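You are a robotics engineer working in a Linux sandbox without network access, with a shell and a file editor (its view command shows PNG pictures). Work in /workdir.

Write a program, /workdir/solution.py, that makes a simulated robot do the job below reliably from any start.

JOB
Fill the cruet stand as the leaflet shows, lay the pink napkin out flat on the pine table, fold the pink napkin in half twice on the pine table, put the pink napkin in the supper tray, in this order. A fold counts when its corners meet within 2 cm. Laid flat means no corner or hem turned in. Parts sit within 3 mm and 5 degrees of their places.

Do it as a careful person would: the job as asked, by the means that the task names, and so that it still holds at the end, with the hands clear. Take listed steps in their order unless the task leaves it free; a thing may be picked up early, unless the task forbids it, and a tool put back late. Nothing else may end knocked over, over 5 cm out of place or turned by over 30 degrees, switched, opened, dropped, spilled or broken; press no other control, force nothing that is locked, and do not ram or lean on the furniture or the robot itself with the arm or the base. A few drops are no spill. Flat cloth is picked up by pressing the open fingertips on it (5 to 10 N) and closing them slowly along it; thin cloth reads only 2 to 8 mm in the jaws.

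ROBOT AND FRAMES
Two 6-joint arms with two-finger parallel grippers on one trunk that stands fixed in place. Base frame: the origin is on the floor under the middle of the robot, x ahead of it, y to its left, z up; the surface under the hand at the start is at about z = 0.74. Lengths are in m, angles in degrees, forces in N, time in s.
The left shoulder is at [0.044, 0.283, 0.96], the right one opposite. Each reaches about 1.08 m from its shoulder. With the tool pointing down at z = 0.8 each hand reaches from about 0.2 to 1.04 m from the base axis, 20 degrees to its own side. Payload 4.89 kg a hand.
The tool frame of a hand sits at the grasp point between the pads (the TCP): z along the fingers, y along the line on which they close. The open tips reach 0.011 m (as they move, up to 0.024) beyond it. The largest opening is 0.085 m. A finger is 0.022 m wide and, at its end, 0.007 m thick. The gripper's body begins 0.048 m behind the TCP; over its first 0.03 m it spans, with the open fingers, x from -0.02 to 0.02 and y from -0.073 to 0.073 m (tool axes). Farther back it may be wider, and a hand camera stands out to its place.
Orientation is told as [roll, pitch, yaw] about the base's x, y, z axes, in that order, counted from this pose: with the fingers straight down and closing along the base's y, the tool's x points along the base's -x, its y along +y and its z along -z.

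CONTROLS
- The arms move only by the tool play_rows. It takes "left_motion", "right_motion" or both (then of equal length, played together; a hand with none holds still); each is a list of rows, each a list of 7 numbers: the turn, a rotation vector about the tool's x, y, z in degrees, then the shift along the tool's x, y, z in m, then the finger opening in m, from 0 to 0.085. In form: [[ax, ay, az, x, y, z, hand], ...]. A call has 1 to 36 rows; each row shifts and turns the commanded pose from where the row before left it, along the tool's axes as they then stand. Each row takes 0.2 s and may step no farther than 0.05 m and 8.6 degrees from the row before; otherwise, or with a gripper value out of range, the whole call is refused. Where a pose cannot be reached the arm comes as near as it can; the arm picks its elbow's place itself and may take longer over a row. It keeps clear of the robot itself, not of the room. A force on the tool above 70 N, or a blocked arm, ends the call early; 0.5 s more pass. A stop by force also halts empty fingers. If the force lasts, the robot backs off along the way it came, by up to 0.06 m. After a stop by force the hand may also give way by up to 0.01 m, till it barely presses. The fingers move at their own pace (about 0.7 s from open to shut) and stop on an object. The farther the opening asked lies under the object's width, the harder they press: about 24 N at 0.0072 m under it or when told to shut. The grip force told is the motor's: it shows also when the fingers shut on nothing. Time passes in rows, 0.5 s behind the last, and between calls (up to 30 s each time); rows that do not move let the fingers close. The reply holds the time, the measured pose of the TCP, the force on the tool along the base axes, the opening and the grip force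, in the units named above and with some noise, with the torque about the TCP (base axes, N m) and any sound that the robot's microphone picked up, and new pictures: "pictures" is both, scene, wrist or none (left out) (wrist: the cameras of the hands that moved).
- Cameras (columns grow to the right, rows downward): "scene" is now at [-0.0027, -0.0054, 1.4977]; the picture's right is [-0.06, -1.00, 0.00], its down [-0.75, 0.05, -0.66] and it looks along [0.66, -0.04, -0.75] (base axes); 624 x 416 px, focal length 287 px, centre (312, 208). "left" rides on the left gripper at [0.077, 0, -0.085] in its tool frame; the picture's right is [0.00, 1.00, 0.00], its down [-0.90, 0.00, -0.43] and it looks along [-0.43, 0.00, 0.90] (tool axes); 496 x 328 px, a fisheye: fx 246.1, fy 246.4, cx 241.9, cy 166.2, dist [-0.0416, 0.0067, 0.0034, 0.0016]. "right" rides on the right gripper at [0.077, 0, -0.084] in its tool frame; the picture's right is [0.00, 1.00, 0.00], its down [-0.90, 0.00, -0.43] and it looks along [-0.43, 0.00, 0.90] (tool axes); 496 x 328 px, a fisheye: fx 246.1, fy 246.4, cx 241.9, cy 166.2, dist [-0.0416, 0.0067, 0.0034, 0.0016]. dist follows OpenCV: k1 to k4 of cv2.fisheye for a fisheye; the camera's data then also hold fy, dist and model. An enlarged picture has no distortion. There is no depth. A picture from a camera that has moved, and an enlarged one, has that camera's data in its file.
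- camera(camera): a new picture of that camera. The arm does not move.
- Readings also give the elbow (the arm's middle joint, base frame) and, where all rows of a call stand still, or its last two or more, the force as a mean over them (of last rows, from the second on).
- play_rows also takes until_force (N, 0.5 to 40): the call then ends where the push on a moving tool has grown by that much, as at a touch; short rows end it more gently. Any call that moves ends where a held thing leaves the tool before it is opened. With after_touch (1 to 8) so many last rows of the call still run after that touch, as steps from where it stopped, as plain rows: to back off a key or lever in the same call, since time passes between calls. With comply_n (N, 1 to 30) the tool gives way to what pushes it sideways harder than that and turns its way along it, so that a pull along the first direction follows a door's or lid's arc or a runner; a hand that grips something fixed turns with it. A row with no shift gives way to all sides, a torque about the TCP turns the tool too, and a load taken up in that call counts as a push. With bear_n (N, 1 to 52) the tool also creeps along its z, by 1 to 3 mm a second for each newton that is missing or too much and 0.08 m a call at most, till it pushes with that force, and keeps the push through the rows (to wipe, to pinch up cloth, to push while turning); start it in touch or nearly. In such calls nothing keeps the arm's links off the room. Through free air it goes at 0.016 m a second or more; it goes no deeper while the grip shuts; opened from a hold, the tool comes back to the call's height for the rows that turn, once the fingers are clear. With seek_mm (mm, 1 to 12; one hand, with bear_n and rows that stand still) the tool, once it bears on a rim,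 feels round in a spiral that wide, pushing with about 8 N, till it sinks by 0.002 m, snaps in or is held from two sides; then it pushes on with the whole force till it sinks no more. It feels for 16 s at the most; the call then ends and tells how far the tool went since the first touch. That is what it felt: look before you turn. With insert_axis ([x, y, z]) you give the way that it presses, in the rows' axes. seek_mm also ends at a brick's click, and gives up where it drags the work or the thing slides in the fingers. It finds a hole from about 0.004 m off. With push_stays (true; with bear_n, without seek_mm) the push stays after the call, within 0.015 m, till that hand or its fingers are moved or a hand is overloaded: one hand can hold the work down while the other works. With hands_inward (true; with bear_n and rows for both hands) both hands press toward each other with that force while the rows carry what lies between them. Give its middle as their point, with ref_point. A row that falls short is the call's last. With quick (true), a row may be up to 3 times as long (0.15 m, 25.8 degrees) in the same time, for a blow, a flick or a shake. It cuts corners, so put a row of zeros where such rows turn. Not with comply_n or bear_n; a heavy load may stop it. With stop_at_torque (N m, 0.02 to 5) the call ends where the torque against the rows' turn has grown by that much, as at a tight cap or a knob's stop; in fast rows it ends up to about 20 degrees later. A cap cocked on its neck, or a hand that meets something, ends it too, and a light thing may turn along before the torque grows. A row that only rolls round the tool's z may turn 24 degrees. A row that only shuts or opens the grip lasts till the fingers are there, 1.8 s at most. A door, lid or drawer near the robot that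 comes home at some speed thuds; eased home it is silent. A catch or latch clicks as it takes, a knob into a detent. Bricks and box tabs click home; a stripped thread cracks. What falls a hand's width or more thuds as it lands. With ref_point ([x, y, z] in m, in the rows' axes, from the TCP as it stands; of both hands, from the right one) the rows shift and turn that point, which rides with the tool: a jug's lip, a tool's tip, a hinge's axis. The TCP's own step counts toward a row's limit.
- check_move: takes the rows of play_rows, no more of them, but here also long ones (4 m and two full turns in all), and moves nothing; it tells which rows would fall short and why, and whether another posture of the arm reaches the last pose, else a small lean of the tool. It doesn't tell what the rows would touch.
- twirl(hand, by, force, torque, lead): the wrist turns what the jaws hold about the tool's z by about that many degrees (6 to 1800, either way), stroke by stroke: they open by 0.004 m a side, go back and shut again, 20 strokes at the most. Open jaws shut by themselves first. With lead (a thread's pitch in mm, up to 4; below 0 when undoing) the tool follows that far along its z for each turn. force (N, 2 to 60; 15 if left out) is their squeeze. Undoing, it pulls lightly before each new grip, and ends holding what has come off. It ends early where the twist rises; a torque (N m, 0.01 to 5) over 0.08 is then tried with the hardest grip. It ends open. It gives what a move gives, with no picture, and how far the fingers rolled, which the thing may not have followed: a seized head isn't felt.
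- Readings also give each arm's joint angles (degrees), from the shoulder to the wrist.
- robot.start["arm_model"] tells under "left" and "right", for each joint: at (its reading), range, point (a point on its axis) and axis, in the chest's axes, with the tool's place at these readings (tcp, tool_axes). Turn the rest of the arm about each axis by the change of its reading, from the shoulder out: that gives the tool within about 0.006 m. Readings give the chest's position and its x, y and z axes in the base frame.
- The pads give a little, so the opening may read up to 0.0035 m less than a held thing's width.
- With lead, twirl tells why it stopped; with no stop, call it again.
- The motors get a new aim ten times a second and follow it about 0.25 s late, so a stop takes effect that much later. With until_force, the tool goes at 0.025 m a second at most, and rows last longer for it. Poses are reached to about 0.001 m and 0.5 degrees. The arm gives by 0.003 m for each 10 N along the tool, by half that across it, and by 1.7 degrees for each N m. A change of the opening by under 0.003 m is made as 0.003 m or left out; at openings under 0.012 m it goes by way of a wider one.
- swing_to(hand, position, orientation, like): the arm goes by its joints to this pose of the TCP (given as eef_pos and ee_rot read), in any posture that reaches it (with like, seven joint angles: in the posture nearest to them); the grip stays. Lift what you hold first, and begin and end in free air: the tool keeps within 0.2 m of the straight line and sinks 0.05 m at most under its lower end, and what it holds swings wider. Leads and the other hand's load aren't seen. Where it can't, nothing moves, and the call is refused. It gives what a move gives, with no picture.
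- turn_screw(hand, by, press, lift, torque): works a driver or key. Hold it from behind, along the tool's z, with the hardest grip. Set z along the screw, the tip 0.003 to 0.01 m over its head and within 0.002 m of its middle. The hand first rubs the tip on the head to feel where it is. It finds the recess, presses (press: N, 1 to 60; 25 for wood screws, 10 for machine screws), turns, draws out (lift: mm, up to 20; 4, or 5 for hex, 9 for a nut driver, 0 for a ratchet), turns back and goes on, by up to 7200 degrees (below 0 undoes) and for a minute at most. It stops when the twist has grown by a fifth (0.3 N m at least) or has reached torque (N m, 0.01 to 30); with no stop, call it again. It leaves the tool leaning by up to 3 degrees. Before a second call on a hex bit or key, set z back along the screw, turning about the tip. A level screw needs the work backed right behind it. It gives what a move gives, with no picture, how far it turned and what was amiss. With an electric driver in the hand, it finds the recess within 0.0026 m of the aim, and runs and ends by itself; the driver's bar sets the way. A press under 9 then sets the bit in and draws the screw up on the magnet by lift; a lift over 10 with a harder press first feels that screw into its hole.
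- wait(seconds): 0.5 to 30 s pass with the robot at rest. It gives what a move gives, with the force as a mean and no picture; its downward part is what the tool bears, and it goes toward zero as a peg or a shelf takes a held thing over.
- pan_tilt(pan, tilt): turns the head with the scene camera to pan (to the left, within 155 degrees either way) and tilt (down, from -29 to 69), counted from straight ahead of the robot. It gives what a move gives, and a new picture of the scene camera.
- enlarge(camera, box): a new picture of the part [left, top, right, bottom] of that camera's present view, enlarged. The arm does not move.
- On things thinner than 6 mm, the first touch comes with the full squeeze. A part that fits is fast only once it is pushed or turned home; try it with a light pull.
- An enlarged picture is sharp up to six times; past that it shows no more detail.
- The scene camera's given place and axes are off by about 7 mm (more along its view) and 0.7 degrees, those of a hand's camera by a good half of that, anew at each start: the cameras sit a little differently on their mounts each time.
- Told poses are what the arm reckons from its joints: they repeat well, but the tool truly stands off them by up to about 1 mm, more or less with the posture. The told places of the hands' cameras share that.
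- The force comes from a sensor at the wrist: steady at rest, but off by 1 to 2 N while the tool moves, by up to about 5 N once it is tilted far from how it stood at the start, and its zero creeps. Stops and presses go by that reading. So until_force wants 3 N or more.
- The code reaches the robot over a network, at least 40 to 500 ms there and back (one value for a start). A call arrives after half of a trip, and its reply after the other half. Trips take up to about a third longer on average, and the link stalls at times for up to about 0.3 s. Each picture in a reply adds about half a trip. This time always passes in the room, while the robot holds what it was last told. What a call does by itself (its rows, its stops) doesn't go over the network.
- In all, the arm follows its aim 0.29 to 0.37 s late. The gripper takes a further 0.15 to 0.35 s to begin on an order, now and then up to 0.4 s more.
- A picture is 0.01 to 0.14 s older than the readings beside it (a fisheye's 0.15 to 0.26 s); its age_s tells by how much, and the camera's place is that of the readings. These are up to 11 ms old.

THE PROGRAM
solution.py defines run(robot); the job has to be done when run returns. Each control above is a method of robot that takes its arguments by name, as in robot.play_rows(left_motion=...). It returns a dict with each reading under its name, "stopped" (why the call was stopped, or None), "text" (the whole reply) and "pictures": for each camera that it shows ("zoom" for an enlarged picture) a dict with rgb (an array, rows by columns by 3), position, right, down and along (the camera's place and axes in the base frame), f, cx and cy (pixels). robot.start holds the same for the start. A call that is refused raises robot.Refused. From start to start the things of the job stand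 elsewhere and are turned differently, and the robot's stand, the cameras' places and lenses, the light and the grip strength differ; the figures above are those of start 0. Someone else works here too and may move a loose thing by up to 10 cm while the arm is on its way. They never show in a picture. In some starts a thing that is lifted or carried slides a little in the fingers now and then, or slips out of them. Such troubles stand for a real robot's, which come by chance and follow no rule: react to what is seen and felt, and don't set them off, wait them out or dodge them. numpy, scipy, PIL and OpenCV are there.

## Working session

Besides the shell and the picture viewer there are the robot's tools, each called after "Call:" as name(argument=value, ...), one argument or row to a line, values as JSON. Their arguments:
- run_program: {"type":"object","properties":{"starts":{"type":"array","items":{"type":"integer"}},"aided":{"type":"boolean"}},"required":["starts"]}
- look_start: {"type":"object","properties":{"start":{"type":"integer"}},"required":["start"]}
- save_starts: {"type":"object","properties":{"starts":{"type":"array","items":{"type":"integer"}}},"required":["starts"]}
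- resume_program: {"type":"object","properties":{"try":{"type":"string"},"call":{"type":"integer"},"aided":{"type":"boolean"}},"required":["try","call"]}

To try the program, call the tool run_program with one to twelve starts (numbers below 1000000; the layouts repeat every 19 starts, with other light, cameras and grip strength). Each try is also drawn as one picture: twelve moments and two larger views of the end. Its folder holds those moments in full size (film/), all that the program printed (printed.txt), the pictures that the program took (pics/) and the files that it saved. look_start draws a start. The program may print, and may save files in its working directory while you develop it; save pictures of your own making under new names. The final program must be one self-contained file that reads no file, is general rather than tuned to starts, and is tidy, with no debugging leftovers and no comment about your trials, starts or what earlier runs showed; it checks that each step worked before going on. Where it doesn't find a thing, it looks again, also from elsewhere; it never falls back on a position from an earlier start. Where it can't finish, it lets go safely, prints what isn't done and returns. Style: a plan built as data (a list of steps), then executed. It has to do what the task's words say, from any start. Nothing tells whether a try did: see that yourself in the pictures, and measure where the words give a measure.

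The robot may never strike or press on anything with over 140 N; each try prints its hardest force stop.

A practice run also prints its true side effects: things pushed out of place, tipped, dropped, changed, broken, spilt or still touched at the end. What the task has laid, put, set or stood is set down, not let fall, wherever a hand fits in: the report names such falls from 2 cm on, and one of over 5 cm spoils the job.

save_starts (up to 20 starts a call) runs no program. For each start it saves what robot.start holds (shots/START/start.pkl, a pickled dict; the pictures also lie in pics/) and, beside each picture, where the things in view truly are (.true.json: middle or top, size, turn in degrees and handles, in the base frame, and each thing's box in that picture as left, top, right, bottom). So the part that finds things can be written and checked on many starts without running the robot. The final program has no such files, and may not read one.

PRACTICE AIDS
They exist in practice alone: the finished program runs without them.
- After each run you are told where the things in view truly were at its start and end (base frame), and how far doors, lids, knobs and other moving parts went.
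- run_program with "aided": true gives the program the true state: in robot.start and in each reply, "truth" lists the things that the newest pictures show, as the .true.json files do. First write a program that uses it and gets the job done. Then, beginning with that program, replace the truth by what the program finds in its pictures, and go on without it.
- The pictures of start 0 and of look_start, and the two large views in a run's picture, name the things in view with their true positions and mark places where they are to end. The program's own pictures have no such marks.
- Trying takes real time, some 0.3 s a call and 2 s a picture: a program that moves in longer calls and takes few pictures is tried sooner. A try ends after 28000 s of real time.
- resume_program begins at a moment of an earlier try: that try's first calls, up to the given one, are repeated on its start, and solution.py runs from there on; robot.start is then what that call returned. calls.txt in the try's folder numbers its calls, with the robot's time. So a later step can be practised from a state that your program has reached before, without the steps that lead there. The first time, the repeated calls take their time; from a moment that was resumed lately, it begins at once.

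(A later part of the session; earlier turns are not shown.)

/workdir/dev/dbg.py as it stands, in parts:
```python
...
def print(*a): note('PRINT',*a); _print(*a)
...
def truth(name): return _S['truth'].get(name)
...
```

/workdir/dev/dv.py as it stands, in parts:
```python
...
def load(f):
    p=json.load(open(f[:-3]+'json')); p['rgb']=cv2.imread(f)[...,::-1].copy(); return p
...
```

```bash
cd /workdir; cat dev/p8_*.py
```

```text
# ---------------------------------------------------------------- taking hold of the napkin

PRESS_FORCE, EMPTY_JAWS = 8, 0.0008
OVERHANG, BITE = 0.021, 0.025
HANG_HEIGHT = 0.325


class Spoilt(Trouble):
    """The napkin does not lie as an earlier step should have left it."""


def tips_at(xy, height, axes, opening=0.0):
    """The pose with the fingertips at this height over the table."""
    return Pose(at_height(xy, height) - axes[:, 2] * fingertip(opening), axes, opening)


def tips_of(rig, hand):
    aim = rig.aim[hand]
    return aim.position + aim.axes[:, 2] * fingertip(0.0)


def across_edge(hand, splay=0.0):
    """The axes with which the fingers close along x and the hand's camera is on the outside; splay tips the wrist outwards."""
    return turn_about([1, 0, 0], -splay * SIDE[hand]) @ tool_axes(-90 * SIDE[hand])


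def posed(frame, place, height, axes, lean=0.0, opening=0.0):
    """The fingertips at this place of the frame, with axes that turn with it; lean tips the hand along its first axis."""
    return tips_at(frame.to_base(place), height, turn_about([0, 0, 1], frame.yaw) @ turn_about([0, 1, 0], lean) @ axes, opening)


def raised(pose, height):
    return pose._replace(position=pose.position + [0, 0, height])


def drawn_back(pose):
    return pose._replace(position=pose.position - 0.034 * pose.axes[:, 2])


def in_step(stations):
    return {hand: [station[hand] for station in stations] for hand in stations[0]}


def steepest_lean(scene, poses_at, leans):
    """The first of these leans at which the hands are in reach and clear of the things on the table."""
    posts = scene.posts(cloth=False)
    for lean in leans:
        if all(reach_to_spare(hand, drawn_back(pose).position, pose.axes) > 0.006
               and room_left(hand_points(pose._replace(opening=max(pose.opening, 0.025))), posts) > 0.008
               for hand, pose in poses_at(lean).items()):
            return lean
    return leans[-1]


def check_held(rig, hands):
    note("  held", [(hand, rig.width(hand)) for hand in hands])
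    for hand in hands:
        if rig.width(hand) < EMPTY_JAWS:
            raise Trouble(f"the {hand} hand does not hold the napkin")


def let_go(scene, hands, opening):
    """Open the fingers and draw them back along their own line."""
    rig = scene.rig
    rig.grip({hand: opening for hand in hands})
    paths = {hand: [drawn_back(rig.aim[hand])] for hand in hands}
    if rig.move(paths, speed=0.06):
        rig.move(paths, speed=0.06)


def pinch_pose(scene, hand, xy, closing, opening, turn):
    """The pose just over a pinch, the way round that leaves the most room; turn is how the hand will turn afterwards."""
    posts = scene.posts(cloth=False)

    def merit(pose):
        yaws = np.array([0.0, turn]) + yaw_of(pose.axes)
        camera_out = SIDE[hand] * pose.axes[1, 0]
        return (min(room_left(hand_points(pose), posts), 0.015) + 0.002 * camera_out
                - 0.001 * max(np.abs(yaws + 10).max() - 135, 0))

    return max((tips_at(xy, 0.007, tool_axes(yaw), opening) for yaw in wrap(heading(closing) + np.array([90, -90]))), key=merit)


def pinch(scene, hand, corner, outward):
    """Press the open fingertips on a corner and close them along it. Returns the axes that make the corner point outward."""
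    rig = scene.rig
    for opening, force in ((0.042, 11), (0.048, 14), (0.054, 17)):
        def over(corner):
            turn = wrap(heading(outward) - heading(-corner.inward))
            return pinch_pose(scene, hand, corner.tip + (0.016 + opening / 2) * corner.inward, corner.inward, opening, turn), turn

        scene.travel({hand: raised(over(corner)[0], 0.09)})
        corner = sight_corner(scene, hand, corner, 0.03)
        if corner is None:
            raise Trouble("the napkin's corner is not where it was")
        pose, turn = over(corner)
        rig.go({hand: [raised(pose, 0.06), pose]}, speed=0.12)
        rig.move({hand: [Pose()] * 6}, bear_n=force)
        start = rig.aim[hand].position
        closing = [Pose(start + np.append(corner.inward, 0) * (opening - gap) / 4, None, gap) for gap in np.linspace(opening, 0.007, 6)]
        rig.move({hand: closing}, rest=1, bear_n=force)
        rig.grip({hand: 0.0})
        lift = {hand: [Pose(at_height(rig.aim[hand].position, 0.05))]}
        if rig.move(lift, speed=0.06):
            rig.move(lift, speed=0.06)
        note("  pinch", hand, opening, rig.width(hand))
        if rig.width(hand) > EMPTY_JAWS + 0.0004:
            return turn_about([0, 0, 1], turn) @ pose.axes
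        let_go(scene, [hand], 0.04)
    raise Trouble("the fingers got no hold of the napkin's corner")


def hem_frame(left, right):
    """The frame in the middle between two corners, with its first axis into the napkin if the hem faces the robot."""
    return Frame((left.tip + right.tip) / 2, heading(left.tip - right.tip) - 90)


def slide(scene, fingers, start, goal, marks=None, level=0.0):
    """Press fingertips on a flat thing and move it as a whole from one frame to another.

    fingers gives each hand's place, axes and opening in the frame; marks, two pairs of a hand and a corner
    of the napkin, by which the start is first set right; level, the height of what is pressed.
    """
    rig = scene.rig

    def poses(part, height):
        frame = Frame(start.centre + part * (goal.centre - start.centre), start.yaw + part * wrap(goal.yaw - start.yaw))
        return {hand: posed(frame, place, level + height, axes, opening=opening) for hand, (place, axes, opening) in fingers.items()}

    scene.travel(poses(0, 0.07))
    if marks:
        seen = [sight_corner(scene, hand, corner, 0.02) for hand, corner in marks]
        if None in seen:
            raise Trouble("the napkin is not where it was")
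        expected, found = hem_frame(*(corner for _, corner in marks)), hem_frame(*seen)
        start = Frame(found.to_base(expected.to_local(start.centre)), start.yaw + found.yaw - expected.yaw)
    rig.go(in_step([poses(0, 0.025)]), speed=0.12)
    if rig.move(in_step([poses(0, 0.009)]), until_force=8):
        raise Trouble("the fingertips met something in their way")
    rig.move({hand: [Pose()] * 6 for hand in fingers}, bear_n=PRESS_FORCE)
    sunk = {hand: rig.aim[hand].position[2] - pose.position[2] for hand, pose in poses(0, 0.0).items()}
    way = max(distance(poses(0, 0)[hand].position, poses(1, 0)[hand].position) for hand in fingers)
    count = int(np.clip(max(way / 0.012, abs(wrap(goal.yaw - start.yaw)) / 5), 2, ROWS_PER_CALL - 2))
    rig.go(in_step([{hand: raised(pose, sunk[hand]) for hand, pose in poses(part, 0.0).items()}
                    for part in np.arange(1, count + 1) / count]), rest=1, bear_n=PRESS_FORCE)
    rig.go(in_step([poses(1, 0.06)]))


def scoop_poses(bed, places, axes, lean, depth, height, opening):
    """The hands at their places along the table's edge, with the outer fingertip so far in from it and so high."""
    inner = direction(-lean) * opening / 2
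    return {hand: posed(bed, [depth + inner[0], place], height + inner[1], axes[hand], lean, opening) for hand, place in places.items()}


def scoop(scene, places, axes, inset=None):
    """Take what hangs over the table's edge by its two faces; with an inset, so far in from its sides as the hands see them."""
    rig, bed = scene.rig, scene.bed
    lean = steepest_lean(scene, lambda lean: scoop_poses(bed, places, axes, lean, 0.0, 0.06, WIDE_OPEN), (-30, -26, -22, -18))

    def poses(depth, height, opening=WIDE_OPEN):
        return scoop_poses(bed, places, axes, lean, depth, height, opening)

    scene.travel(poses(-0.025, 0.05))
    for hand in places if inset else ():
        side = Corner(bed.to_base([0.0, places[hand] + inset * SIDE[hand]]), direction(bed.yaw - 45 * SIDE[hand]), 0.0)
        side = sight_corner(scene, hand, side, 0.02)
        if side is None:
            raise Trouble("the napkin does not hang over the table's edge")
        places = {**places, hand: bed.to_local(side.tip)[1] - inset * SIDE[hand]}
    rig.go(in_step([poses(-0.03, -0.01), poses(-0.022, -0.032)]), speed=0.1)
    rig.go(in_step([poses(-0.004, -0.032), poses(-0.004, 0.002), poses(0.002, 0.006)]
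                   + [poses(0.002, 0.006, opening) for opening in np.linspace(WIDE_OPEN, 0.008, 9)[1:]]), speed=0.05)
    rig.go(in_step([poses(0.002, 0.006, 0.0)]), rest=4)
    gauge(scene, f"scooped {lean}")
    check_held(rig, places)


def slide_hem_over_edge(scene, left, right):
    fingers = {hand: ([0.04, (distance(left.tip, right.tip) / 2 - 0.035) * SIDE[hand]], across_edge(hand), 0.0) for hand in HANDS}
    goal = Frame(scene.bed.to_base([-OVERHANG, 0.0]), scene.bed.yaw)
    slide(scene, fingers, hem_frame(left, right), goal, list(zip(HANDS, (left, right))))
    gauge(scene, "slid")


def scoop_both_ends(scene, width):
    """Take the end of this width that hangs over the edge in both hands. Returns their axes and their inset from its sides."""
    inset, splay = (0.032, 0) if width > 0.22 else (0.018, 9)
    axes = {hand: across_edge(hand, splay) for hand in HANDS}
    scoop(scene, {hand: (width / 2 - inset) * SIDE[hand] for hand in HANDS}, axes, inset)
    return axes, inset


# ---------------------------------------------------------------- the bed: the napkin's place at the table's near edge

BED_DEPTH, ROOM_WANTED = NAPKIN + 0.018, 0.024


def choose_bed(scene):
    """The stretch of the table's near edge with the most room for the napkin and the hands, and how much that is."""
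    posts = scene.posts(cloth=False)
    sheet = box_corners(np.linspace(0, BED_DEPTH, 21), np.linspace(-NAPKIN / 2, NAPKIN / 2, 21), [0])[:, :2]
    places, axes = {hand: 0.125 * SIDE[hand] for hand in HANDS}, {hand: across_edge(hand) for hand in HANDS}
    options = []
    for across in np.arange(-0.2, 0.201, 0.01):
        bed = Frame(scene.table.to_base([-TABLE_HALF[0], scene.table.to_local([0.5, across])[1]]), scene.table.yaw)
        scooping = scoop_poses(bed, places, axes, -22, -0.032, 0.0, WIDE_OPEN)
        if all(reach_to_spare(hand, pose.position, pose.axes) > 0.008 for hand, pose in scooping.items()):
            laying = [posed(bed, [BED_DEPTH - BITE, places[hand]], 0.016, axes[hand], 20, 0.025) for hand in HANDS]
            room = room_left(np.vstack([at_height(bed.to_base(sheet), 0.0), *map(hand_points, laying)]), posts)
            options.append((min(room, 0.04) + 0.2 * room - 0.08 * abs(across), room, bed))
    _, room, bed = max(options, key=lambda option: option[0])
    return bed, room


def shift_tray(scene, goal):
    """Slide the empty tray to this frame with the fingertips on its floor."""
    start = Frame(scene.tray.centre, wrap(scene.tray.yaw, 180))
    goal = Frame(goal.centre, start.yaw + wrap(goal.yaw - start.yaw, 180))
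    slide(scene, {"right": ([0.0, 0.0], tool_axes(), 0.07)}, start, goal, level=TRAY_FLOOR)
    scene.look_over()
    note("  tray", scene.tray, goal)
    if not scene.tray or distance(scene.tray.centre, goal.centre) > 0.015 or abs(wrap(scene.tray.yaw - goal.yaw, 180)) > 10:
        raise Trouble("the tray has not followed the fingers")


def make_room(scene):
    """Choose the bed; where the tray leaves too little room for it, slide the tray aside for the time being."""
    scene.look_over()
    tray = scene.tray
    if not tray:
        raise Trouble("the tray is not in sight")
    options = []
    for shift in (0.0, 0.06, 0.09, 0.12):
        scene.tray = Frame(tray.centre - shift * left_of(direction(scene.table.yaw)), tray.yaw)
        if not shift or scene.is_open_table(scene.tray.corners(TRAY_HALF)).all():
            bed, room = choose_bed(scene)
            options.append((min(room, ROOM_WANTED) - 0.05 * shift - 0.003 * (shift > 0), bed, scene.tray, room))
    _, scene.bed, goal, room = max(options, key=lambda option: option[0])
    note("  bed", scene.bed, room, goal.centre - tray.centre)
    scene.tray = tray
    if distance(goal.centre, tray.centre) > 0:
        scene.tray_home = scene.tray_home or tray
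        shift_tray(scene, goal)


def put_tray_back(scene):
    if scene.tray_home:
        scene.look_over()
        if not scene.tray:
            raise Trouble("the tray is not in sight")
        shift_tray(scene, scene.tray_home)
        scene.tray_home = None


def find_napkin(scene):
    """Take the hands aside and look for the napkin on its bed, else all over the table."""
    scene.lift_hands(HANDS)
    scene.travel({hand: Pose(at_height(scene.bed.to_base([0.08, 0.38 * SIDE[hand]]), 0.22), tool_axes(-45 * SIDE[hand])) for hand in HANDS})
    around = scene.bed.to_base([NAPKIN / 2, 0.0])
    cloth = look_at_napkin(scene, around)
    if cloth is None or np.abs(cloth.outline - around).max() > 0.23:
        scene.look_over()
        cloth = look_at_napkin(scene, scene.cloth.mean(0)) if len(scene.cloth) else None
    if cloth is None:
        raise Trouble("the napkin is not in sight")
    return cloth


def find_folded(scene, times):
    cloth = find_napkin(scene)
    if not cloth.is_folded(times):
        raise Spoilt(f"the napkin does not lie {('flat', 'folded in half', 'folded in four')[times]}")
    return cloth


# ---------------------------------------------------------------- laying the napkin out

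def pair_merit(cloth, left, right):
    """How likely two corners are to be the ends of one hem that lies open, and to lie well for the hands."""
    span = distance(left.tip, right.tip)
    if not 0.08 < span < NAPKIN + 0.02:
        return -1.0
    hem = hem_frame(left, right)
    depth = hem.to_local(cloth.outline)[:, 0]
    uncrossed = direction(hem.yaw)[0]
    whole = span > NAPKIN - 0.014 and min(left.merit, right.merit) > 0.45
    return (left.merit + right.merit + span + 1.5 * whole - 8 * min(depth.max(), -depth.min())
            + 0.6 * uncrossed + 0.4 * uncrossed * np.sign(depth.mean()))


def pinch_pair(scene, cloth, left, right):
    """Pinch two corners, drawing the first one away to make room for the other hand. Returns the axes for hanging."""
    rig = scene.rig
    way = -np.sign(hem_frame(left, right).to_local(cloth.centre)[0])
    outwards = {hand: unit([way, SIDE[hand]]) for hand in HANDS}
    corners = {"left": left, "right": right}
    first, second = sorted(HANDS, key=lambda hand: -corners[hand].merit)
    axes = {first: pinch(scene, first, corners[first], outwards[first])}
    apart = corners[first].tip - corners[second].tip
    goal = corners[second].tip + max(0.225, np.linalg.norm(apart) - 0.04) * unit(unit(apart) + [0, SIDE[first]])
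    rig.go({first: [tips_at(goal, 0.035, axes[first])]}, speed=0.1)
    check_held(rig, [first])
    cloth = look_at_napkin(scene, cloth.centre, 0.22)
    if cloth:
        corners[second] = max(cloth.corners, default=corners[second],
                              key=lambda corner: corner.merit - 8 * distance(corner.tip, corners[second].tip))
    axes[second] = pinch(scene, second, corners[second], outwards[second])
    return axes


def hang_and_sweep(scene, axes, leans, opening):
    """Lift the napkin by two corners, draw the hem taut, and pull it onto the bed over the table's edge, which smooths it."""
    rig, bed = scene.rig, scene.bed
    tips = np.array([bed.to_local(tips_of(rig, hand)) for hand in HANDS])
    span, depth = np.clip(distance(*tips) - 0.01, 0.17, NAPKIN - 0.08), float(np.clip(tips[:, 0].mean(), 0.04, 0.2))

    def poses(depth, height, lean=0.0):
        return {hand: posed(bed, [depth, span / 2 * SIDE[hand]], height, axes[hand], lean) for hand in HANDS}

    rig.go(in_step([poses(depth, 0.16), poses(0.06, HANG_HEIGHT)]), speed=0.18)
    check_held(rig, HANDS)
    span = NAPKIN
    rig.move(in_step([poses(0.06, HANG_HEIGHT)]), speed=0.01, until_force=3)
    span = distance(*(tips_of(rig, hand) for hand in HANDS)) - 0.005
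    note("  taut", span)
    check_held(rig, HANDS)
    end = BED_DEPTH - BITE
    lean = steepest_lean(scene, lambda lean: poses(end, 0.016, lean), leans)
    rig.go(in_step([poses(0.06, HANG_HEIGHT), poses(-0.02, HANG_HEIGHT), poses(-0.02, 0.13)]), speed=0.18)
    rig.go(in_step([poses(0.05, 0.085), poses(0.13, 0.05, lean / 2), poses(end - 0.03, 0.03, lean), poses(end, 0.016, lean)]), speed=0.12)
    check_held(rig, HANDS)
    note("  lean", lean)
    let_go(scene, HANDS, opening)


def spread_once(scene, cloth):
    """One round of lifting the napkin by its best two corners and laying it down."""
    corners = [corner for corner in cloth.corners if scene.bed.to_local(corner.tip + 0.03 * corner.inward)[0] > -0.005]
    left, right = max(itertools.permutations(corners, 2), key=lambda pair: pair_merit(cloth, *pair), default=(None, None))
    if left is None:
        raise Trouble("the napkin shows no two corners")
    hem, width = hem_frame(left, right), distance(left.tip, right.tip)
    note("  pair", left, right, pair_merit(cloth, left, right))
    square = all(corner.merit > 0.45 and corner.inward @ direction(hem.yaw - 45 * SIDE[hand]) > 0.9 for hand, corner in zip(HANDS, (left, right)))
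    if square and width > 0.23 and abs(wrap(hem.yaw - scene.bed.yaw)) < 40:
        slide_hem_over_edge(scene, left, right)
        axes, _ = scoop_both_ends(scene, width)
        hang_and_sweep(scene, axes, (40, 30, 20, 10), 0.02)
    else:
        hang_and_sweep(scene, pinch_pair(scene, cloth, left, right), (20, 10, 0), 0.05)


def spread_napkin(scene):
    cloth = find_napkin(scene)
    for _ in range(4):
        if cloth.is_folded(0):
            return
        spread_once(scene, cloth)
        cloth = find_napkin(scene)
    if not cloth.is_folded(0):
        raise Trouble("the napkin does not lie flat")


# ---------------------------------------------------------------- folding

PULL_BACK, MEETING = 0.05, 0.004

# How the held end comes down on the other: how far short of its goal, how high, and what share of the last lean.
DESCENT = ((0.13, 0.12, 0.35), (0.063, 0.08, 0.8), (0.026, 0.04, 1.0))


def bite_of(scene, hand, layers):
    """How much of the napkin's end the fingers have taken, told by how far ahead of them its first stripe lies."""
    fingertips = Frame(tips_of(scene.rig, hand)[:2], scene.bed.yaw)
    return FIRST_STRIPE - stripe_ahead(scene.rig.picture(hand), fingertips, 0.0025 * layers)


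def fold_over(scene, width, lengths, layers):
    """Take the end that hangs over the edge and lay it on the far one; lengths are those of the left and right side."""
    rig, bed = scene.rig, scene.bed
    axes, inset = scoop_both_ends(scene, width)
    bites = np.array([bite_of(scene, hand, layers) for hand in HANDS])
    note("  bites", bites)
    if bites.min() < 0.008:
        raise Trouble("the fingers have taken too little of the napkin's end")
    across = np.array([bed.to_local(tips_of(rig, hand))[1] for hand in HANDS])
    outwards = inset * np.array([SIDE[hand] for hand in HANDS])
    far = np.column_stack([np.array(lengths) - bites - PULL_BACK, across + outwards])

    def poses(depths, height, lean, shift=0.0):
        return {hand: posed(bed, [depth, place + shift], height, axes[hand], lean) for hand, depth, place in zip(HANDS, depths, across)}

    def over_goal(short, height, lean):
        return poses(far[:, 0] - bites - short, height, lean, np.mean(far[:, 1] - outwards - across))

    def far_corners():
        check_held(rig, HANDS)
        expected = [Corner(bed.to_base(place), -direction(bed.yaw + 45 * SIDE[hand]), 0.0) for hand, place in zip(HANDS, far)]
        return np.array([bed.to_local((sight_corner(scene, hand, corner, 0.03) or corner).tip) for hand, corner in zip(HANDS, expected)])

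    lean = steepest_lean(scene, lambda lean: over_goal(-0.01, 0.016, lean), (45, 38, 30, 20))
    rig.go(in_step([poses([-PULL_BACK] * 2, 0.03, 0), poses([0.0] * 2, 0.075, 0)]), speed=0.1)
    lead = np.zeros(2)
    for _ in range(3):
        short, height, share = DESCENT[0]
        rig.go(in_step([over_goal(short, height, share * lean)]), speed=0.1, rest=2)
        far = far_corners()
        rig.go(in_step([over_goal(short - lead, height, share * lean) for short, height, share in DESCENT[1:]]
                       + [over_goal(0.0, 0.016, lean)]), speed=0.08, rest=2)
        gaps = far_corners()[:, 0] - far[:, 0]
        note("  lean", lean, "gaps", gaps)
        gauge(scene, "landed")
        if gaps.max() < MEETING:
            break
        lead += gaps - 0.001
        far[:, 0] += gaps
        rig.go(in_step([over_goal(short, height, share * lean) for short, height, share in DESCENT[:0:-1]]), speed=0.1)
    let_go(scene, HANDS, 0.016 + 0.004 * layers)
    if gaps.max() > 2.5 * MEETING:
        raise Spoilt("the corners of the fold do not meet")


def first_fold(scene):
    cloth = find_folded(scene, 0)
    near_left, near_right, _, _ = cloth.quad_corners()
    width, right, _, left = cloth.sides()
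    slide_hem_over_edge(scene, near_left, near_right)
    fold_over(scene, width, (left, right), 1)
    find_folded(scene, 1)


def second_fold(scene):
    """Turn the folded napkin till one end hangs over the edge, and fold that end over."""
    bed, cloth = scene.bed, find_folded(scene, 1)
    corners, sides = cloth.quad_corners(), cloth.sides()
    tips = np.array([corner.tip for corner in corners])
    half = max(sides[0] + sides[2], sides[1] + sides[3]) / 4
    if sides[0] > sides[1]:
        near, far = HANDS if bed.centre[1] > 0 else HANDS[::-1]
        along = SIDE[near] * (tips[1] + tips[2] - tips[0] - tips[3])
        marks = list(zip(HANDS, corners[:2]))
    else:
        near, far = HANDS
        along = tips[2] + tips[3] - tips[0] - tips[1]
        marks = [(near, corners[0]), (far, corners[2])]
    fingers = {near: ([0.04 - half, 0.0], tool_axes(0), 0.0), far: ([half - 0.04, 0.0], tool_axes(90 * SIDE[near]), 0.0)}
    slide(scene, fingers, Frame(tips.mean(0), heading(along)), Frame(bed.to_base([half - OVERHANG, 0.0]), bed.yaw), marks)
    gauge(scene, "turned")
    fold_over(scene, NAPKIN / 2, (2 * half, 2 * half), 2)
    find_folded(scene, 2)


# ---------------------------------------------------------------- into the tray

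# How the folded napkin is laid down: the fingertips' place along the tray and their height over its floor.
LAYING = ((0.06, 0.175), (0.05, 0.13), (0.005, 0.075), (-0.035, 0.035), (-0.055, 0.018))


def put_in_tray(scene):
    """Take the folded napkin by its last fold, and lay it into the tray with its open end first."""
    rig, bed, hand = scene.rig, scene.bed, "right"
    scene.look_over()
    if not scene.tray:
        raise Trouble("the tray is not in sight")
    left, right, _, _ = find_folded(scene, 2).quad_corners()
    goal = Frame(bed.to_base([-OVERHANG - 0.004, -0.03]), bed.yaw)
    slide(scene, {hand: ([0.06, 0.0], tool_axes(), WIDE_OPEN)}, hem_frame(left, right), goal, [(hand, left), (hand, right)], 0.004)
    gauge(scene, "slid")
    axes = across_edge(hand)
    scoop(scene, {hand: -0.03}, {hand: axes})
    rig.go({hand: [posed(bed, [0.0, -0.03], 0.06, axes, -20), posed(bed, [0.06, -0.03], 0.19, axes, -20)]}, speed=0.12)
    check_held(rig, [hand])
    tray = Frame(scene.tray.centre, wrap(scene.tray.yaw, 180))
    lean = steepest_lean(scene, lambda lean: {hand: posed(tray, [LAYING[-1][0], 0.0], 0.03, axes, lean)}, (-40, -30, -20))
    path = [posed(tray, [along, 0.0], TRAY_FLOOR + height, axes, lean) for along, height in LAYING]
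    rig.go({hand: [raised(path[0], 0.01)]}, speed=0.15, rest=3)
    check_held(rig, [hand])
    gauge(scene, "hanging")
    rig.picture(hand)
    rig.go({hand: path}, speed=0.07, rest=1)
    gauge(scene, "laid")
    let_go(scene, [hand], 0.028)
    scene.park()
    cloth = look_at_napkin(scene, tray.centre)
    if cloth is None or not cloth.is_folded(2) or np.any(np.abs(tray.to_local(cloth.outline)) > TRAY_HALF):
        raise Trouble("the napkin does not lie folded in the tray")
```

```bash
cd /workdir; cat dev/dbg.py dev/x12.py dev/xr.py dev/ds.py dev/e8.py dev/lg.sh
```

```text
# ======== dev only
import time as _t, json as _j, pickle as _p, traceback as _tb
_log=open('log.txt','w'); _t0=_t.time(); _S={'clock':0,'n':0,'truth':{}}
np.set_printoptions(precision=4,suppress=True,linewidth=200)
def _f(x): return f'{x:.4g}' if isinstance(x,float) else str(x)
def note(*a):
    _log.write(f"[{_S['n']} {_t.time()-_t0:.0f}s sim{_S['clock']:.0f}] "+' '.join(_f(x) for x in a)+'\n'); _log.flush()
_print=print
def print(*a): note('PRINT',*a); _print(*a)
def keep(name,rgb): cv2.imwrite(f"k{_S['n']:03d}_{name}.jpg",np.clip(rgb,0,255).astype(np.uint8)[...,::-1])
def truth(name): return _S['truth'].get(name)
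def _take(r):
    t=r.get('truth')
    if t:
        for x in (t['things'] if isinstance(t,dict) else t): _S['truth'].setdefault(x['name'],{}).update(x)
class _Spy:
    def __init__(s,r): s._r=r; s.start=r.start; s.Refused=r.Refused; s._c=open('moves.txt','w'); _take(r.start); _j.dump(r.start.get('truth'),open('truth.json','w'))
    def __getattr__(s,k):
        def call(**kw):
            r=getattr(s._r,k)(**kw); _S['n']+=1; _S['clock']=r.get('clock',_S['clock']); _take(r)
            hs=[h for h in HANDS if h+'_motion' in kw or k=='wait'] if k!='check_move' else []
            s._c.write(f"{_S['n']} t{_S['clock']} {k} "+' '.join(f'{a}={len(b) if a.endswith("motion") else b}' for a,b in kw.items())+' '+' '.join(f"{h[0].upper()} {r[h+'_eef_pos']} {r[h+'_ee_rot']} F{r[h+'_contact_force']} w{r[h+'_gripper_width']} g{r[h+'_grip_force']}" for h in hs)+f" {r.get('stopped') or ''}\n"); s._c.flush()
            if k=='play_rows' and 'last_text' not in _S: _S['last_text']=1; s._c.write(r['text']+'\n'+str(list(r))+'\n')
            if r.get('stopped') or 'sound' in r.get('text','').lower(): note('  stop',r.get('stopped'),[l for l in r['text'].split('\n') if 'sound' in l.lower()])
            return r
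        return call
_run=run
_init=Scene.__init__
def _init2(s,rig): _init(s,rig); _S['scene']=s
Scene.__init__=_init2
def run(robot):
    try: _run(_Spy(robot))
    except Exception: note('CRASH',_tb.format_exc()); _print('CRASH')
    s=_S['scene']; _p.dump(dict(errors=s.rig.errors,table=tuple(s.table),wood=s.wood,**{k:getattr(s,k) and tuple(getattr(s,k)) for k in ('leaflet','tray','stand','bed','tray_home')},seated=s.seated,loose=s.loose),open('state.pkl','wb')); note('END')
import os as _os
START=int(_os.getcwd().split('start')[-1]) if 'start' in _os.getcwd() else -1
note('cwd',_os.getcwd())
def show_cloth(view,c):
    if c is None: note('CLOTH none'); return
    n=truth('pink napkin') or {}
    im=np.ascontiguousarray(view.from_above(c.grid,0.002)[0]); px=lambda p:tuple(np.round(c.grid.pixels(p)).astype(int))
    for p in c.outline[::6]: cv2.circle(im,px(p),0,(0,0,255),-1)
    for k in c.corners: cv2.line(im,px(k.tip),px(k.tip+0.012*k.inward),(0,120,0),1)
    for p in n.get('own_corners',[]): cv2.circle(im,px(np.array(p)),4,(255,0,0),1)
    im=np.ascontiguousarray(im[::-1,::-1]); H,W=im.shape[:2]
    for k in c.corners: x,y=px(k.tip-0.018*k.inward); cv2.putText(im,f'{k.merit:.2f}',(W-x-15,H-y+4),0,0.45,(0,0,0),1,cv2.LINE_AA)
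    keep('cloth',im); note('CLOTH area',c.area/0.09,'open',n.get('lies_open'),'top',n.get('top_z'),mm(np.array(n.get('own_corners',[[0,0,0]]))-[0,0,0.74]),'gaps',_gaps(n))
def snapshot(scene,xy,h,hands=False):
    scene.rig.close_up('scene',box_around(xy,0.2,h))
    if hands:
        for hand in HANDS: scene.rig.picture(hand)
def jaws(scene,hands):
    for hand in hands:
        p=scene.rig.pose(hand); t=p.position+p.axes[:,2]*0.024
        v=scene.rig.close_up(hand,[t+d for d in box_corners((-0.035,0.035),(-0.035,0.035),(-0.02,0.02))]); keep('jaw'+hand[0],v.rgb)
def mm(v): return np.round(np.asarray(v)*1000).astype(int).tolist()
def _gaps(n):
    if 'own_corners' not in n: return ''
    c=np.array(n['own_corners']); return mm(np.linalg.norm(c[:,None]-c,axis=-1)[np.triu_indices(4,1)])
def show_corner(view,grid,patch,corner,found):
    im=np.ascontiguousarray(cv2.resize(view.from_above(grid,0.002)[0],None,fx=2,fy=2)); px=lambda p:tuple(np.round(2*grid.pixels(p)+0.5).astype(int))
    if patch is not None:
        for p in patch.outline[::4]: cv2.circle(im,px(p),0,(0,0,255),-1)
    cv2.circle(im,px(corner.tip),3,(255,255,0),1)
    if found: cv2.line(im,px(found.tip),px(found.tip+0.012*found.inward),(0,120,0),1)
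    c=np.array((truth('pink napkin') or {}).get('own_corners',[[0,0,0]]))
    for p in c: cv2.circle(im,px(p),4,(255,0,0),1)
    keep('corner',im[::-1,::-1]); near=c[np.linalg.norm(c[:,:2]-corner.tip,axis=1)<0.045]
    note('  corner seen-expected',found and mm(found.tip-corner.tip),'true-expected',mm(near-[*corner.tip,0.74]))
def gauge(scene,tag):
    if truth('pink napkin'):
        scene.rig.robot.enlarge(camera='scene',box=[200,100,460,300]); n=truth('pink napkin'); note('  TRUE',tag,mm(np.array(n['own_corners'])-[0,0,0.74]),'gaps',_gaps(n),'top',n['top_z'],'tips',[mm(p.position+p.axes[:,2]*0.0245-[0,0,0.74]) for p in map(scene.rig.pose,HANDS)])
def put_in_tray(scene):
    rig, bed, hand = scene.rig, scene.bed, "right"
    cloth = find_folded(scene, 2)
    corners = cloth.quad_corners()
    corner = corners[2]
    centre = cloth.quad().mean(0)
    half = distance(centre, corner.tip)
    start = Frame(centre, heading(centre - corner.tip))
    goal = Frame(bed.to_base([half - 0.034, -0.05]), bed.yaw)
    note('turn', start, goal)
    slide(scene, {hand: ([0.0, 0.0], tool_axes(-90), WIDE_OPEN)}, start, goal, None, 0.004)
    gauge(scene, "slid")
    axes = across_edge(hand)
    scoop(scene, {hand: -0.05}, {hand: axes})
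    rig.go({hand: [posed(bed, [0.0, -0.05], 0.06, axes, -20), posed(bed, [0.08, -0.05], 0.23, axes, 0)]}, speed=0.12)
    check_held(rig, [hand])
    gauge(scene, "lifted")
    rig.picture(hand)
    tray = Frame(scene.tray.centre, wrap(scene.tray.yaw, 180) + 45)
    LAY = ((-0.15, 0.225, 0), (-0.11, 0.18, 10), (-0.04, 0.115, 25), (0.03, 0.055, 40), (0.075, 0.016, 40))
    path = [posed(tray, [-along, 0.0], TRAY_FLOOR + height, axes, -lean) for along, height, lean in LAY]
    note([reach_to_spare(hand, p.position, p.axes) for p in path])
    rig.go({hand: [path[0]]}, speed=0.15, rest=3)
    gauge(scene, "hanging")
    rig.go({hand: path[1:3]}, speed=0.07, rest=1)
    gauge(scene, "half")
    rig.go({hand: path[3:]}, speed=0.07, rest=1)
    gauge(scene, "laid")
    let_go(scene, [hand], 0.028)
    scene.park()
    cloth = look_at_napkin(scene, tray.centre)
    cloth.is_folded(2)
def _run(robot):
    scene=resumed(robot,'042_start%d'%START)
    try: put_in_tray(scene)
    except Trouble as t: print(t)
def resumed(robot,base):
    rig=Rig.__new__(Rig); rig.robot=robot; rig.reading=robot.start
    st=_p.load(open(f'/workdir/runs/{base}/state.pkl','rb')); rig.errors=st['errors']
    robot.start=dict(_p.load(open('/workdir/shots/%d/start.pkl'%(START%19),'rb')))
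    rig.wait(0.5); robot.start.update({k:v for k,v in rig.reading.items() if k!='pictures'})
    robot.start['pictures']={c:robot.camera(camera=c)['pictures'][c] for c in ('scene','left','right')}
    rig.aim={h:rig.pose(h) for h in HANDS}; rig.lens=dict(robot.start['pictures'])
    scene=Scene(rig); scene.table=Frame(*st['table']); scene.wood=st['wood']
    for k in ('leaflet','tray','stand','bed'): setattr(scene,k,st[k] and Frame(*st[k]))
    scene.seated=list(st['seated'])
    c=scene.table.corners(TABLE_HALF); scene.grid=Grid(c.min(0),c.max(0),0.004)
    return scene
exec(open('/workdir/dev/dv.py').read())
def triplets(run):
    fs=sorted(glob.glob(f'/workdir/runs/{run}/pics/*_zoom.png')); out=[]
    num=lambda f:int(os.path.basename(f).split('_')[0])
    js=[json.load(open(f[:-3]+'json')) for f in fs]
    i=0
    while i+2<len(fs):
        if num(fs[i+2])-num(fs[i])==2 and all(j['position'][2]>1.4 for j in js[i:i+3]) and js[i]['cx']>js[i+1]['cx']>js[i+2]['cx'] and js[i]['cx']>500 and js[i+2]['cx']<150:
            out.append(fs[i:i+3]); i+=3
        else: i+=1
    return out
class FakeRig:
    def __init__(s,errors,pic): s.errors=errors; s.pic=pic
    def camera_now(s,c): return View(s.pic,s.errors['scene'])
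def offline(run,k):
    st=pickle.load(open(f'/workdir/runs/{run}/state.pkl','rb'))
    pics=[load(f) for f in triplets(run)[k]]
    scene=Scene(FakeRig(st['errors'],pics[1])); scene.table=Frame(*st['table'])
    c=scene.table.corners(TABLE_HALF); scene.grid=Grid(c.min(0),c.max(0),0.004)
    return scene,Sight([View(p,st['errors']['scene']) for p in pics]),st
exec(open('/workdir/dev/ds.py').read())
for run,k,n in (('042_start12',1,0),('042_start5',2,5),('042_start16',1,6),('042_start0',1,6),('042_start1',1,6),('042_start7',2,6),('042_start7',1,4)):
    scene,sight,st=offline(run,k); seated=list(PARTS)[:n]; grid=scene.grid
    scene.leaflet=find_leaflet(sight,grid); allowed=scene.is_open_table(grid.xy)
    tr=things(f'/workdir/runs/{run}/truth.json'); t=time.time()
    print(run,tr['cruet stand']['centre'],tr['cruet stand']['yaw']); stand=find_stand(sight,grid,allowed,seated); print(time.time()-t,find_tray(sight,grid),tr['supper tray']['top'],tr['supper tray']['yaw'])
    s2=sight.without(lambda v:covered_by(v,[stand_block(stand)]+stand_contents(stand,seated)))
    for name in list(PARTS)[n:]:
        t=time.time(); r=find_part(s2,grid,allowed,name); print('     ->',r and (mm(r.foot[:2]-tr[name]['centre'][:2]),r.lies()),round(time.time()-t,1))
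#!/bin/sh
# usage: lg.sh run start [grep-v pattern]
grep -v "held\|cwd\|  stop stopped in row .* the force on the tool changed${3:+\|$3}" /workdir/runs/$1_start$2/log.txt | sed 's/Corner(tip=array//g; s/inward=array//g; s/merit=//g; s/np.float64//g; s/\([0-9]\.[0-9][0-9][0-9]\)[0-9]*/\1/g; s/, /,/g; s/ sim[0-9]*\]/]/' | cut -c1-${W:-200}
```

```bash
cd /workdir; cat dev/dv.py; ls runs | tail -40; python3 -c "
import json;d=json.load(open('runs/042_start7/truth.json'))
for t in (d['things'] if isinstance(d,dict) else d): print(t)
"; W=170 dev/lg.sh 042 7 "corner seen\|CLOTH" | head -120
```

```text
import sys,glob,json,time,os,pickle
for f in sorted(glob.glob('/workdir/dev/p[0-9]_*.py')): exec(compile(open(f).read(),f,'exec'))
np.set_printoptions(precision=4,suppress=True,linewidth=160)
def load(f):
    p=json.load(open(f[:-3]+'json')); p['rgb']=cv2.imread(f)[...,::-1].copy(); return p
def save(f,rgb): cv2.imwrite(f,np.clip(rgb,0,255).astype(np.uint8)[...,::-1])
def things(f):
    t=json.load(open(f)); t=t['things'] if isinstance(t,dict) else t
    d={}
    for x in t: d.setdefault(x['name'],{}).update(x)
    return d
def note(*a): print(*a)
def keep(name,rgb): save(f'/workdir/tmp/{name}.png',rgb)
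def draw_cloth(view,c,extra=()):
    im=np.ascontiguousarray(view.from_above(c.grid,0.002)[0]); px=lambda p:tuple(np.round(c.grid.pixels(p)).astype(int))
    for p in c.outline[::4]: cv2.circle(im,px(p),0,(0,0,255),-1)
    for k in c.corners: cv2.line(im,px(k.tip),px(k.tip+0.02*k.inward),(0,120,0),1)
    for p in extra: cv2.circle(im,px(np.array(p)),3,(255,0,0),1)
    im=np.ascontiguousarray(im[::-1,::-1]); H,W=im.shape[:2]
    for k in c.corners: x,y=px(k.tip-0.012*k.inward); cv2.putText(im,f'{k.merit:.2f}',(W-x-15,H-y+4),0,0.45,(0,0,0),1,cv2.LINE_AA)
    return im
def mm(v): return np.round(np.asarray(v)*1000).astype(int).tolist()
021_start21
022_start21
023_start21
024_start21
025_start21
026_start21
027_start21
028_start21
029_start21
030_start21
031_start21
032_start21
033_start21
034_start21
035_start21
036_start21
037_start21
038_start21
039_start11
039_start14
039_start18
039_start2
039_start3
039_start6
040_start14
040_start18
040_start2
040_start5
040_start6
040_start8
041_start5
042_start0
042_start1
042_start12
042_start16
042_start5
042_start7
043_start7
044_start7
045_start7
{'name': 'cruet stand', 'centre': [0.867, 0.292, 0.779], 'size': [0.25, 0.072, 0.078], 'yaw': -78.0, 'tilt': 0, 'foot_top_z': [0.74, 0.818]}
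{'name': 'salt pot', 'centre': [0.699, 0.424, 0.773], 'size': [0.032, 0.032, 0.067], 'yaw': 141.0, 'tilt': 0, 'foot_top_z': [0.74, 0.807]}
{'name': 'pepper pot', 'centre': [0.724, 0.284, 0.773], 'size': [0.032, 0.032, 0.067], 'yaw': 6.0, 'tilt': 0, 'foot_top_z': [0.74, 0.807]}
{'name': 'vinegar bottle', 'centre': [0.842, 0.018, 0.789], 'size': [0.036, 0.036, 0.098], 'yaw': -110.0, 'tilt': 0, 'foot_top_z': [0.74, 0.838]}
{'name': 'oil bottle', 'centre': [0.575, 0.426, 0.789], 'size': [0.036, 0.036, 0.098], 'yaw': 169.0, 'tilt': 0, 'foot_top_z': [0.74, 0.838]}
{'name': 'mustard pot', 'centre': [0.753, 0.109, 0.761], 'size': [0.04, 0.04, 0.042], 'yaw': 17.0, 'tilt': 0, 'foot_top_z': [0.74, 0.782]}
{'name': 'mustard lid', 'centre': [0.591, 0.304, 0.753], 'size': [0.042, 0.042, 0.026], 'yaw': 75.0, 'tilt': 0, 'foot_top_z': [0.74, 0.766]}
{'name': 'pink napkin', 'centre': [0.721, -0.087, 0.758], 'corners': [[0.583, -0.063, 0.741], [0.697, -0.214, 0.743], [0.797, -0.116, 0.771], [0.785, -0.004, 0.742]], 'top_z': 0.801, 'own_corners': [[0.741, 0.001, 0.741], [0.802, -0.091, 0.741], [0.671, -0.199, 0.741], [0.583, -0.063, 0.741]], 'lies_open': 0.28}
{'name': 'pine table', 'top': [0.85, -0.07, 0.74], 'size': [1.28, 0.68], 'yaw': -90.0}
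{'name': 'supper tray', 'top': [0.787, -0.4, 0.744], 'size': [0.234, 0.294], 'yaw': -89.0}
{'name': 'supper tray', 'centre': [0.787, -0.4, 0.749], 'size': [0.24, 0.3, 0.018], 'yaw': -89.0, 'tilt': 0, 'foot_top_z': [0.74, 0.758]}
[0 0s] STEP look over the table
[23 86s] STEP set the salt pot in its place
[25 94s] look salt pot [0.698 0.424 0.74  ] 0.964
[30 105s] grip salt pot 0.031 33
[34 114s] review salt pot [ 1.172 -1.382 -0.806] 0.903
[35 115s] hole salt pot [0.843 0.387 0.748 ] 281.7 0.919
[38 121s] review salt pot [ 1.21    2.428 -0.881] 0.918
[39 123s] hole salt pot [0.843 0.387 0.748 ] 281.8 0.946
[42 131s] down salt pot stopped in row 9 (left hand): the force on the tool changed by as much as was asked; the commanded pose now lies on the row's line,as far along as
[47 138s] seated salt pot [-0.000  0.000  0.    ] 0.974
[47 138s] STEP set the pepper pot in its place
[49 142s] look pepper pot [0.723 0.284 0.74  ] 0.947
[54 155s] grip pepper pot 0.031 32.7
[58 167s] review pepper pot [ 0.379 -1.784 -1.074] 0.807
[59 168s] hole pepper pot [0.852 0.342 0.748 ] 281.8 0.807
[62 174s] review pepper pot [ 0.644 -1.865 -1.036 ] 0.867
[63 175s] hole pepper pot [0.852 0.343 0.748 ] 281.6 0.781
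[66 185s] down pepper pot stopped in row 11 (left hand): the force on the tool changed by as much as was asked; the commanded pose now lies on the row's line,as far along
[71 192s] seated pepper pot [-0.000 -0.000  0.    ] 0.820
[71 192s] STEP set the vinegar bottle in its place
[73 198s] look vinegar bottle [0.840 0.018 0.74  ] 0.930
[78 206s] grip vinegar bottle 0.018 32.9
[82 216s] review vinegar bottle [-0.184  0.204 -0.231] 0.909
[83 217s] hole vinegar bottle [0.862 0.296 0.748 ] 281.9 0.892
[86 223s] review vinegar bottle [ 0.121  0.803 -0.180] 0.666
[87 224s] hole vinegar bottle [0.862 0.296  0.748 ] 281.8 0.904
[90 232s] down vinegar bottle stopped in row 11 (left hand): the force on the tool changed by as much as was asked; the commanded pose now lies on the row's line,as far a
[95 240s] seated vinegar bottle [ 0.000 -0.000  0.    ] 0.963
[95 240s] STEP set the oil bottle in its place
[97 244s] look oil bottle [0.574 0.426 0.74  ] 0.944
[102 253s] grip oil bottle 0.018 32.7
[106 264s] review oil bottle [ 0.772 -1.373 -0.755] 0.536
[107 265s] hole oil bottle [0.872 0.247 0.748 ] 281.8 0.852
[110 271s] review oil bottle [ 0.359 -0.897 -0.565] 0.779
[111 273s] hole oil bottle [0.872 0.247 0.748 ] 281.9 0.858
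[114 281s] down oil bottle stopped in row 10 (left hand): the force on the tool changed by as much as was asked; the commanded pose now lies on the row's line,as far alon
[119 290s] seated oil bottle [-0.000  0.000  0.    ] 0.925
[119 290s] STEP set the mustard pot in its place
[121 296s] look mustard pot [0.751 0.109 0.74  ] 0.947
[126 311s] grip mustard pot 0.038 32.4
[135 329s] STEP set the mustard pot in its place
[137 339s] look mustard pot [0.750 0.143 0.74  ] 0.938
[142 354s] grip mustard pot 0.038 32.7
[146 368s] review mustard pot [-0.449  0.287 -0.331] 0.906
[147 369s] hole mustard pot [0.883  0.197 0.748 ] 288.1 0.583
[150 375s] review mustard pot [-0.308  0.399 -0.321 ] 0.986
[151 377s] hole mustard pot [0.883  0.197 0.748 ] 288.1 0.490
[154 389s] down mustard pot stopped in row 11 (left hand): the force on the tool changed by as much as was asked; the commanded pose now lies on the row's line,as far alo
[159 398s] seated mustard pot [-0.000 -0.000  0.    ] 0.935
[159 398s] STEP set the mustard lid in its place
[161 404s] look mustard lid [0.589 0.303 0.74  ] 0.983
[166 416s] grip mustard lid 0.013 33.3
[170 428s] review mustard lid [ 0.185 -1.527 -0.072] 0.914
[171 429s] hole mustard lid [0.882 0.196 0.784 ] 288.1 0.951
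[174 435s] review mustard lid [ 0.013 -1.319  0.964] 0.857
[175 436s] hole mustard lid [0.882 0.196 0.784 ] 288.1 0.930
[178 443s] down mustard lid stopped in row 8 (left hand): the force on the tool changed by as much as was asked; the commanded pose now lies on the row's line,as far alon
[183 451s] seated mustard lid [-0.     -0.000  0.    ] 0.966
[183 451s] STEP make room for the napkin
[188 464s]   bed Frame(centre=array([ 0.499,-0.    ]),yaw=(0.087)) 0.06 [0. 0.]
[188 464s] STEP lay the napkin out flat
[191 471s]   shape? 0 [0.191 0.194  0.124 0.173] 0.034 [0.74,0.45,0.0,0.23]
[191 471s]   pair ([ 0.58  ,-0.063]),([ 0.93  ,-0.367]),0.742) ([ 0.697,-0.214]),([-0.150, 0.988]),0.453) 2.062
[198 501s]   pinch left 0.042 0.001
[207 552s]   pinch right 0.042 0.001
[209 570s]   taut 0.196
[211 594s]   lean 20
[216 606s]   shape? 0 [0.308 0.290 0.276 0.262] 0.023 [0.86,0.83,0.46,0.47]
[216 606s]   pair ([0.605 ,0.205]),([ 0.384,-0.923]),0.855) ([ 0.515,-0.089]),([0.899,0.436]),0.828) 4.381
[225 633s]   TRUE slid [[479,152,0],[481,-152,-10],[733,-145,10],[694,117,11]] gaps [304,391,218,253,344,265] top 0.761 tips [[516,119,56],[517,-119,57]]
[232 654s]   TRUE scooped -30 [[493,150,25],[489,-149,27],[733,-146,10],[694,117,11]] gaps [299,381,204,245,336,266] top 0.767 tips [[501,120,6],[501,-121,6]]
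[234 673s]   taut 0.252
[236 707s]   lean 20
[241 720s]   shape? 0 [0.306 0.317 0.313 0.312] 0.004 [0.6,0.92,0.79,0.83]
[241 720s] STEP fold the napkin in half
[244 724s]   shape? 0 [0.306 0.316 0.313 0.312 ] 0.004 [0.6,0.92,0.8,0.83]
[253 749s]   TRUE slid [[797,160,1],[797,-152,1],[486,-153,-13],[482,153,-2]] gaps [312,441,315,311,438,306] top 0.745 tips [[516,119,56],[516,-118,56]]
[260 768s]   TRUE scooped -30 [[794,159,1],[791,-155,1],[486,-149,31],[495,150,25]] gaps [314,437,300,307,426,299] top 0.771 tips [[501,124,7],[502,-122,6]]
[262 771s]   bites [0.029 0.030]
[269 806s]   lean 38 gaps [0.     0.001]
[270 807s]   TRUE landed [[739,159,1],[738,-154,1],[723,-148,38],[722,151,28]] gaps [313,310,33,40,307,299] top 0.778 tips [[706,125,16],[704,-120,16]]
[275 819s]   shape? 1 [0.320 0.154 0.312 0.154 ] 0.003 [0.33,0.37,0.84,0.83]
[275 819s] STEP fold the napkin in half again
[278 823s]   shape? 1 [0.320 0.154 0.312 0.154 ] 0.003 [0.33,0.37,0.84,0.86]
[287 862s]   TRUE turned [[794,-78,1],[483,-79,-5],[484,-75,0],[788,-68,2]] gaps [311,310,12,6,305,304] top 0.754 tips [[754,-1,56],[518,0,56]]
[294 897s]   TRUE scooped -30 [[792,-78,1],[490,-76,27],[490,-71,29],[786,-68,2]] gaps [303,303,12,5,297,297] top 0.771 tips [[502,59,6],[501,-61,7]]
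[296 899s]   bites [0.032 0.033]
[303 947s]   lean 38 gaps [0.     0.001]
[304 948s]   TRUE landed [[736,-84,1],[715,-80,34],[716,-75,34],[731,-74,2]] gaps [39,40,11,5,36,35] top 0.779 tips [[707,54,16],[700,-66,16]]
[309 965s]   shape? 2 [0.159 0.156 0.152  0.175] 0.016 [0.31,0.34,0.85,0.59]
[309 965s] PRINT fold the napkin in half again: the napkin does not lie folded in four
[309 965s] STEP put the tray back
[309 965s] STEP put the napkin in the tray
[317 980s]   shape? 2 [0.159 0.156 0.152  0.175] 0.017 [0.32,0.34,0.86,0.61]
[317 980s] PRINT put the napkin in the tray: the napkin does not lie folded in four
[319 984s] END
```

```bash
cd /workdir; cat runs/0[34]*/log.txt | grep "  stop" | sed 's/^\[[^]]*\] *//; s/row [0-9]*/row N/; s/[0-9][0-9.]*/#/g' | cut -c1-230 | sort | uniq -c | sort -rn | head -20; grep -n -B3 -A1 "left the\|leaves\|has left" runs/042*/moves.txt | cut -c1-260 | head -60
```

```text
     79 stop stopped in row N (left hand): the force on the tool changed by as much as was asked; the commanded pose now lies on the row's line, as far along as the tool got []
     39 stop stopped in row N (right hand): the force on the tool changed by as much as was asked; the commanded pose now lies on the row's line, as far along as the tool got []
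      1 stop stopped in row N (right hand): the held thing left the tool; the commanded pose is now the measured one []
      1 stop stopped in row N (left hand): the held thing left the tool; the commanded pose is now the measured one []
      1 stop stopped in row N (left hand): the arm was blocked (arm near the other arm); the commanded pose is now the measured one []
runs/042_start12/moves.txt-138-113 t179.4 play_rows right_motion=1 until_force=8 R [0.6432, -0.2561, 0.7688] [0.0, 0.1, 0.2] F[-0.1, -0.3, 0.7] w0.0699 g0.1 
runs/042_start12/moves.txt-139-114 t182.2 play_rows right_motion=6 bear_n=8 R [0.6437, -0.256, 0.7586] [0.0, 0.0, 0.3] F[-3.0, 0.4, 11.6] w0.0735 g4.3 
runs/042_start12/moves.txt-140-115 t184.0 play_rows right_motion=5 bear_n=8 R [0.6434, -0.3143, 0.7605] [0.4, -0.2, -0.2] F[0.3, 4.2, 8.0] w0.0684 g3.5 
runs/042_start12/moves.txt:141:116 t185.1 play_rows right_motion=2 R [0.6424, -0.3176, 0.8148] [-0.4, 0.2, 0.3] F[-0.4, -0.3, 0.0] w0.0705 g0.1 stopped in row 2 (right hand): the held thing left the tool; the commanded pose is now the measured one
runs/042_start12/moves.txt-142-117 t186.5 play_rows left_motion=1 right_motion=1 L [0.3998, 0.54, 1.1002] [0.0, 0.0, -0.3] F[0.3, 0.1, 0.0] w0.0604 g0.1 R [0.6427, -0.3176, 0.8153] [-0.4, 0.2, 0.3] F[-0.3, -0.3, -0.1] w0.0604 g0.1 
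--
runs/042_start7/moves.txt-148-125 t176.8 play_rows left_motion=1 L [0.7522, 0.1095, 0.7802] [-0.1, -0.1, 0.3] F[-0.1, -0.2, -0.8] w0.0389 g32.4 
runs/042_start7/moves.txt-149-126 t177.8 play_rows left_motion=1 L [0.7522, 0.1095, 0.7802] [-0.1, -0.1, 0.3] F[0.1, -0.5, -0.7] w0.0389 g32.4 
runs/042_start7/moves.txt-150-127 t177.8 enlarge camera=left box=[168, 140, 325, 280]  
runs/042_start7/moves.txt:151:128 t179.5 play_rows left_motion=5 L [0.7519, 0.11, 0.8968] [-0.1, 0.2, 0.3] F[0.4, -0.1, -0.7] w0.0 g12.9 stopped in row 5 (left hand): the held thing left the tool; the commanded pose is now the measured one
runs/042_start7/moves.txt-152-129 t181.0 play_rows left_motion=1 right_motion=1 L [0.752, 0.11, 0.8971] [-0.1, 0.2, 0.3] F[0.4, -0.4, -0.9] w0.0605 g0.1 R [0.4, -0.5395, 1.1005] [0.1, 0.2, 0.0] F[0.1, 0.3, -0.3] w0.0605 g0.1 
```

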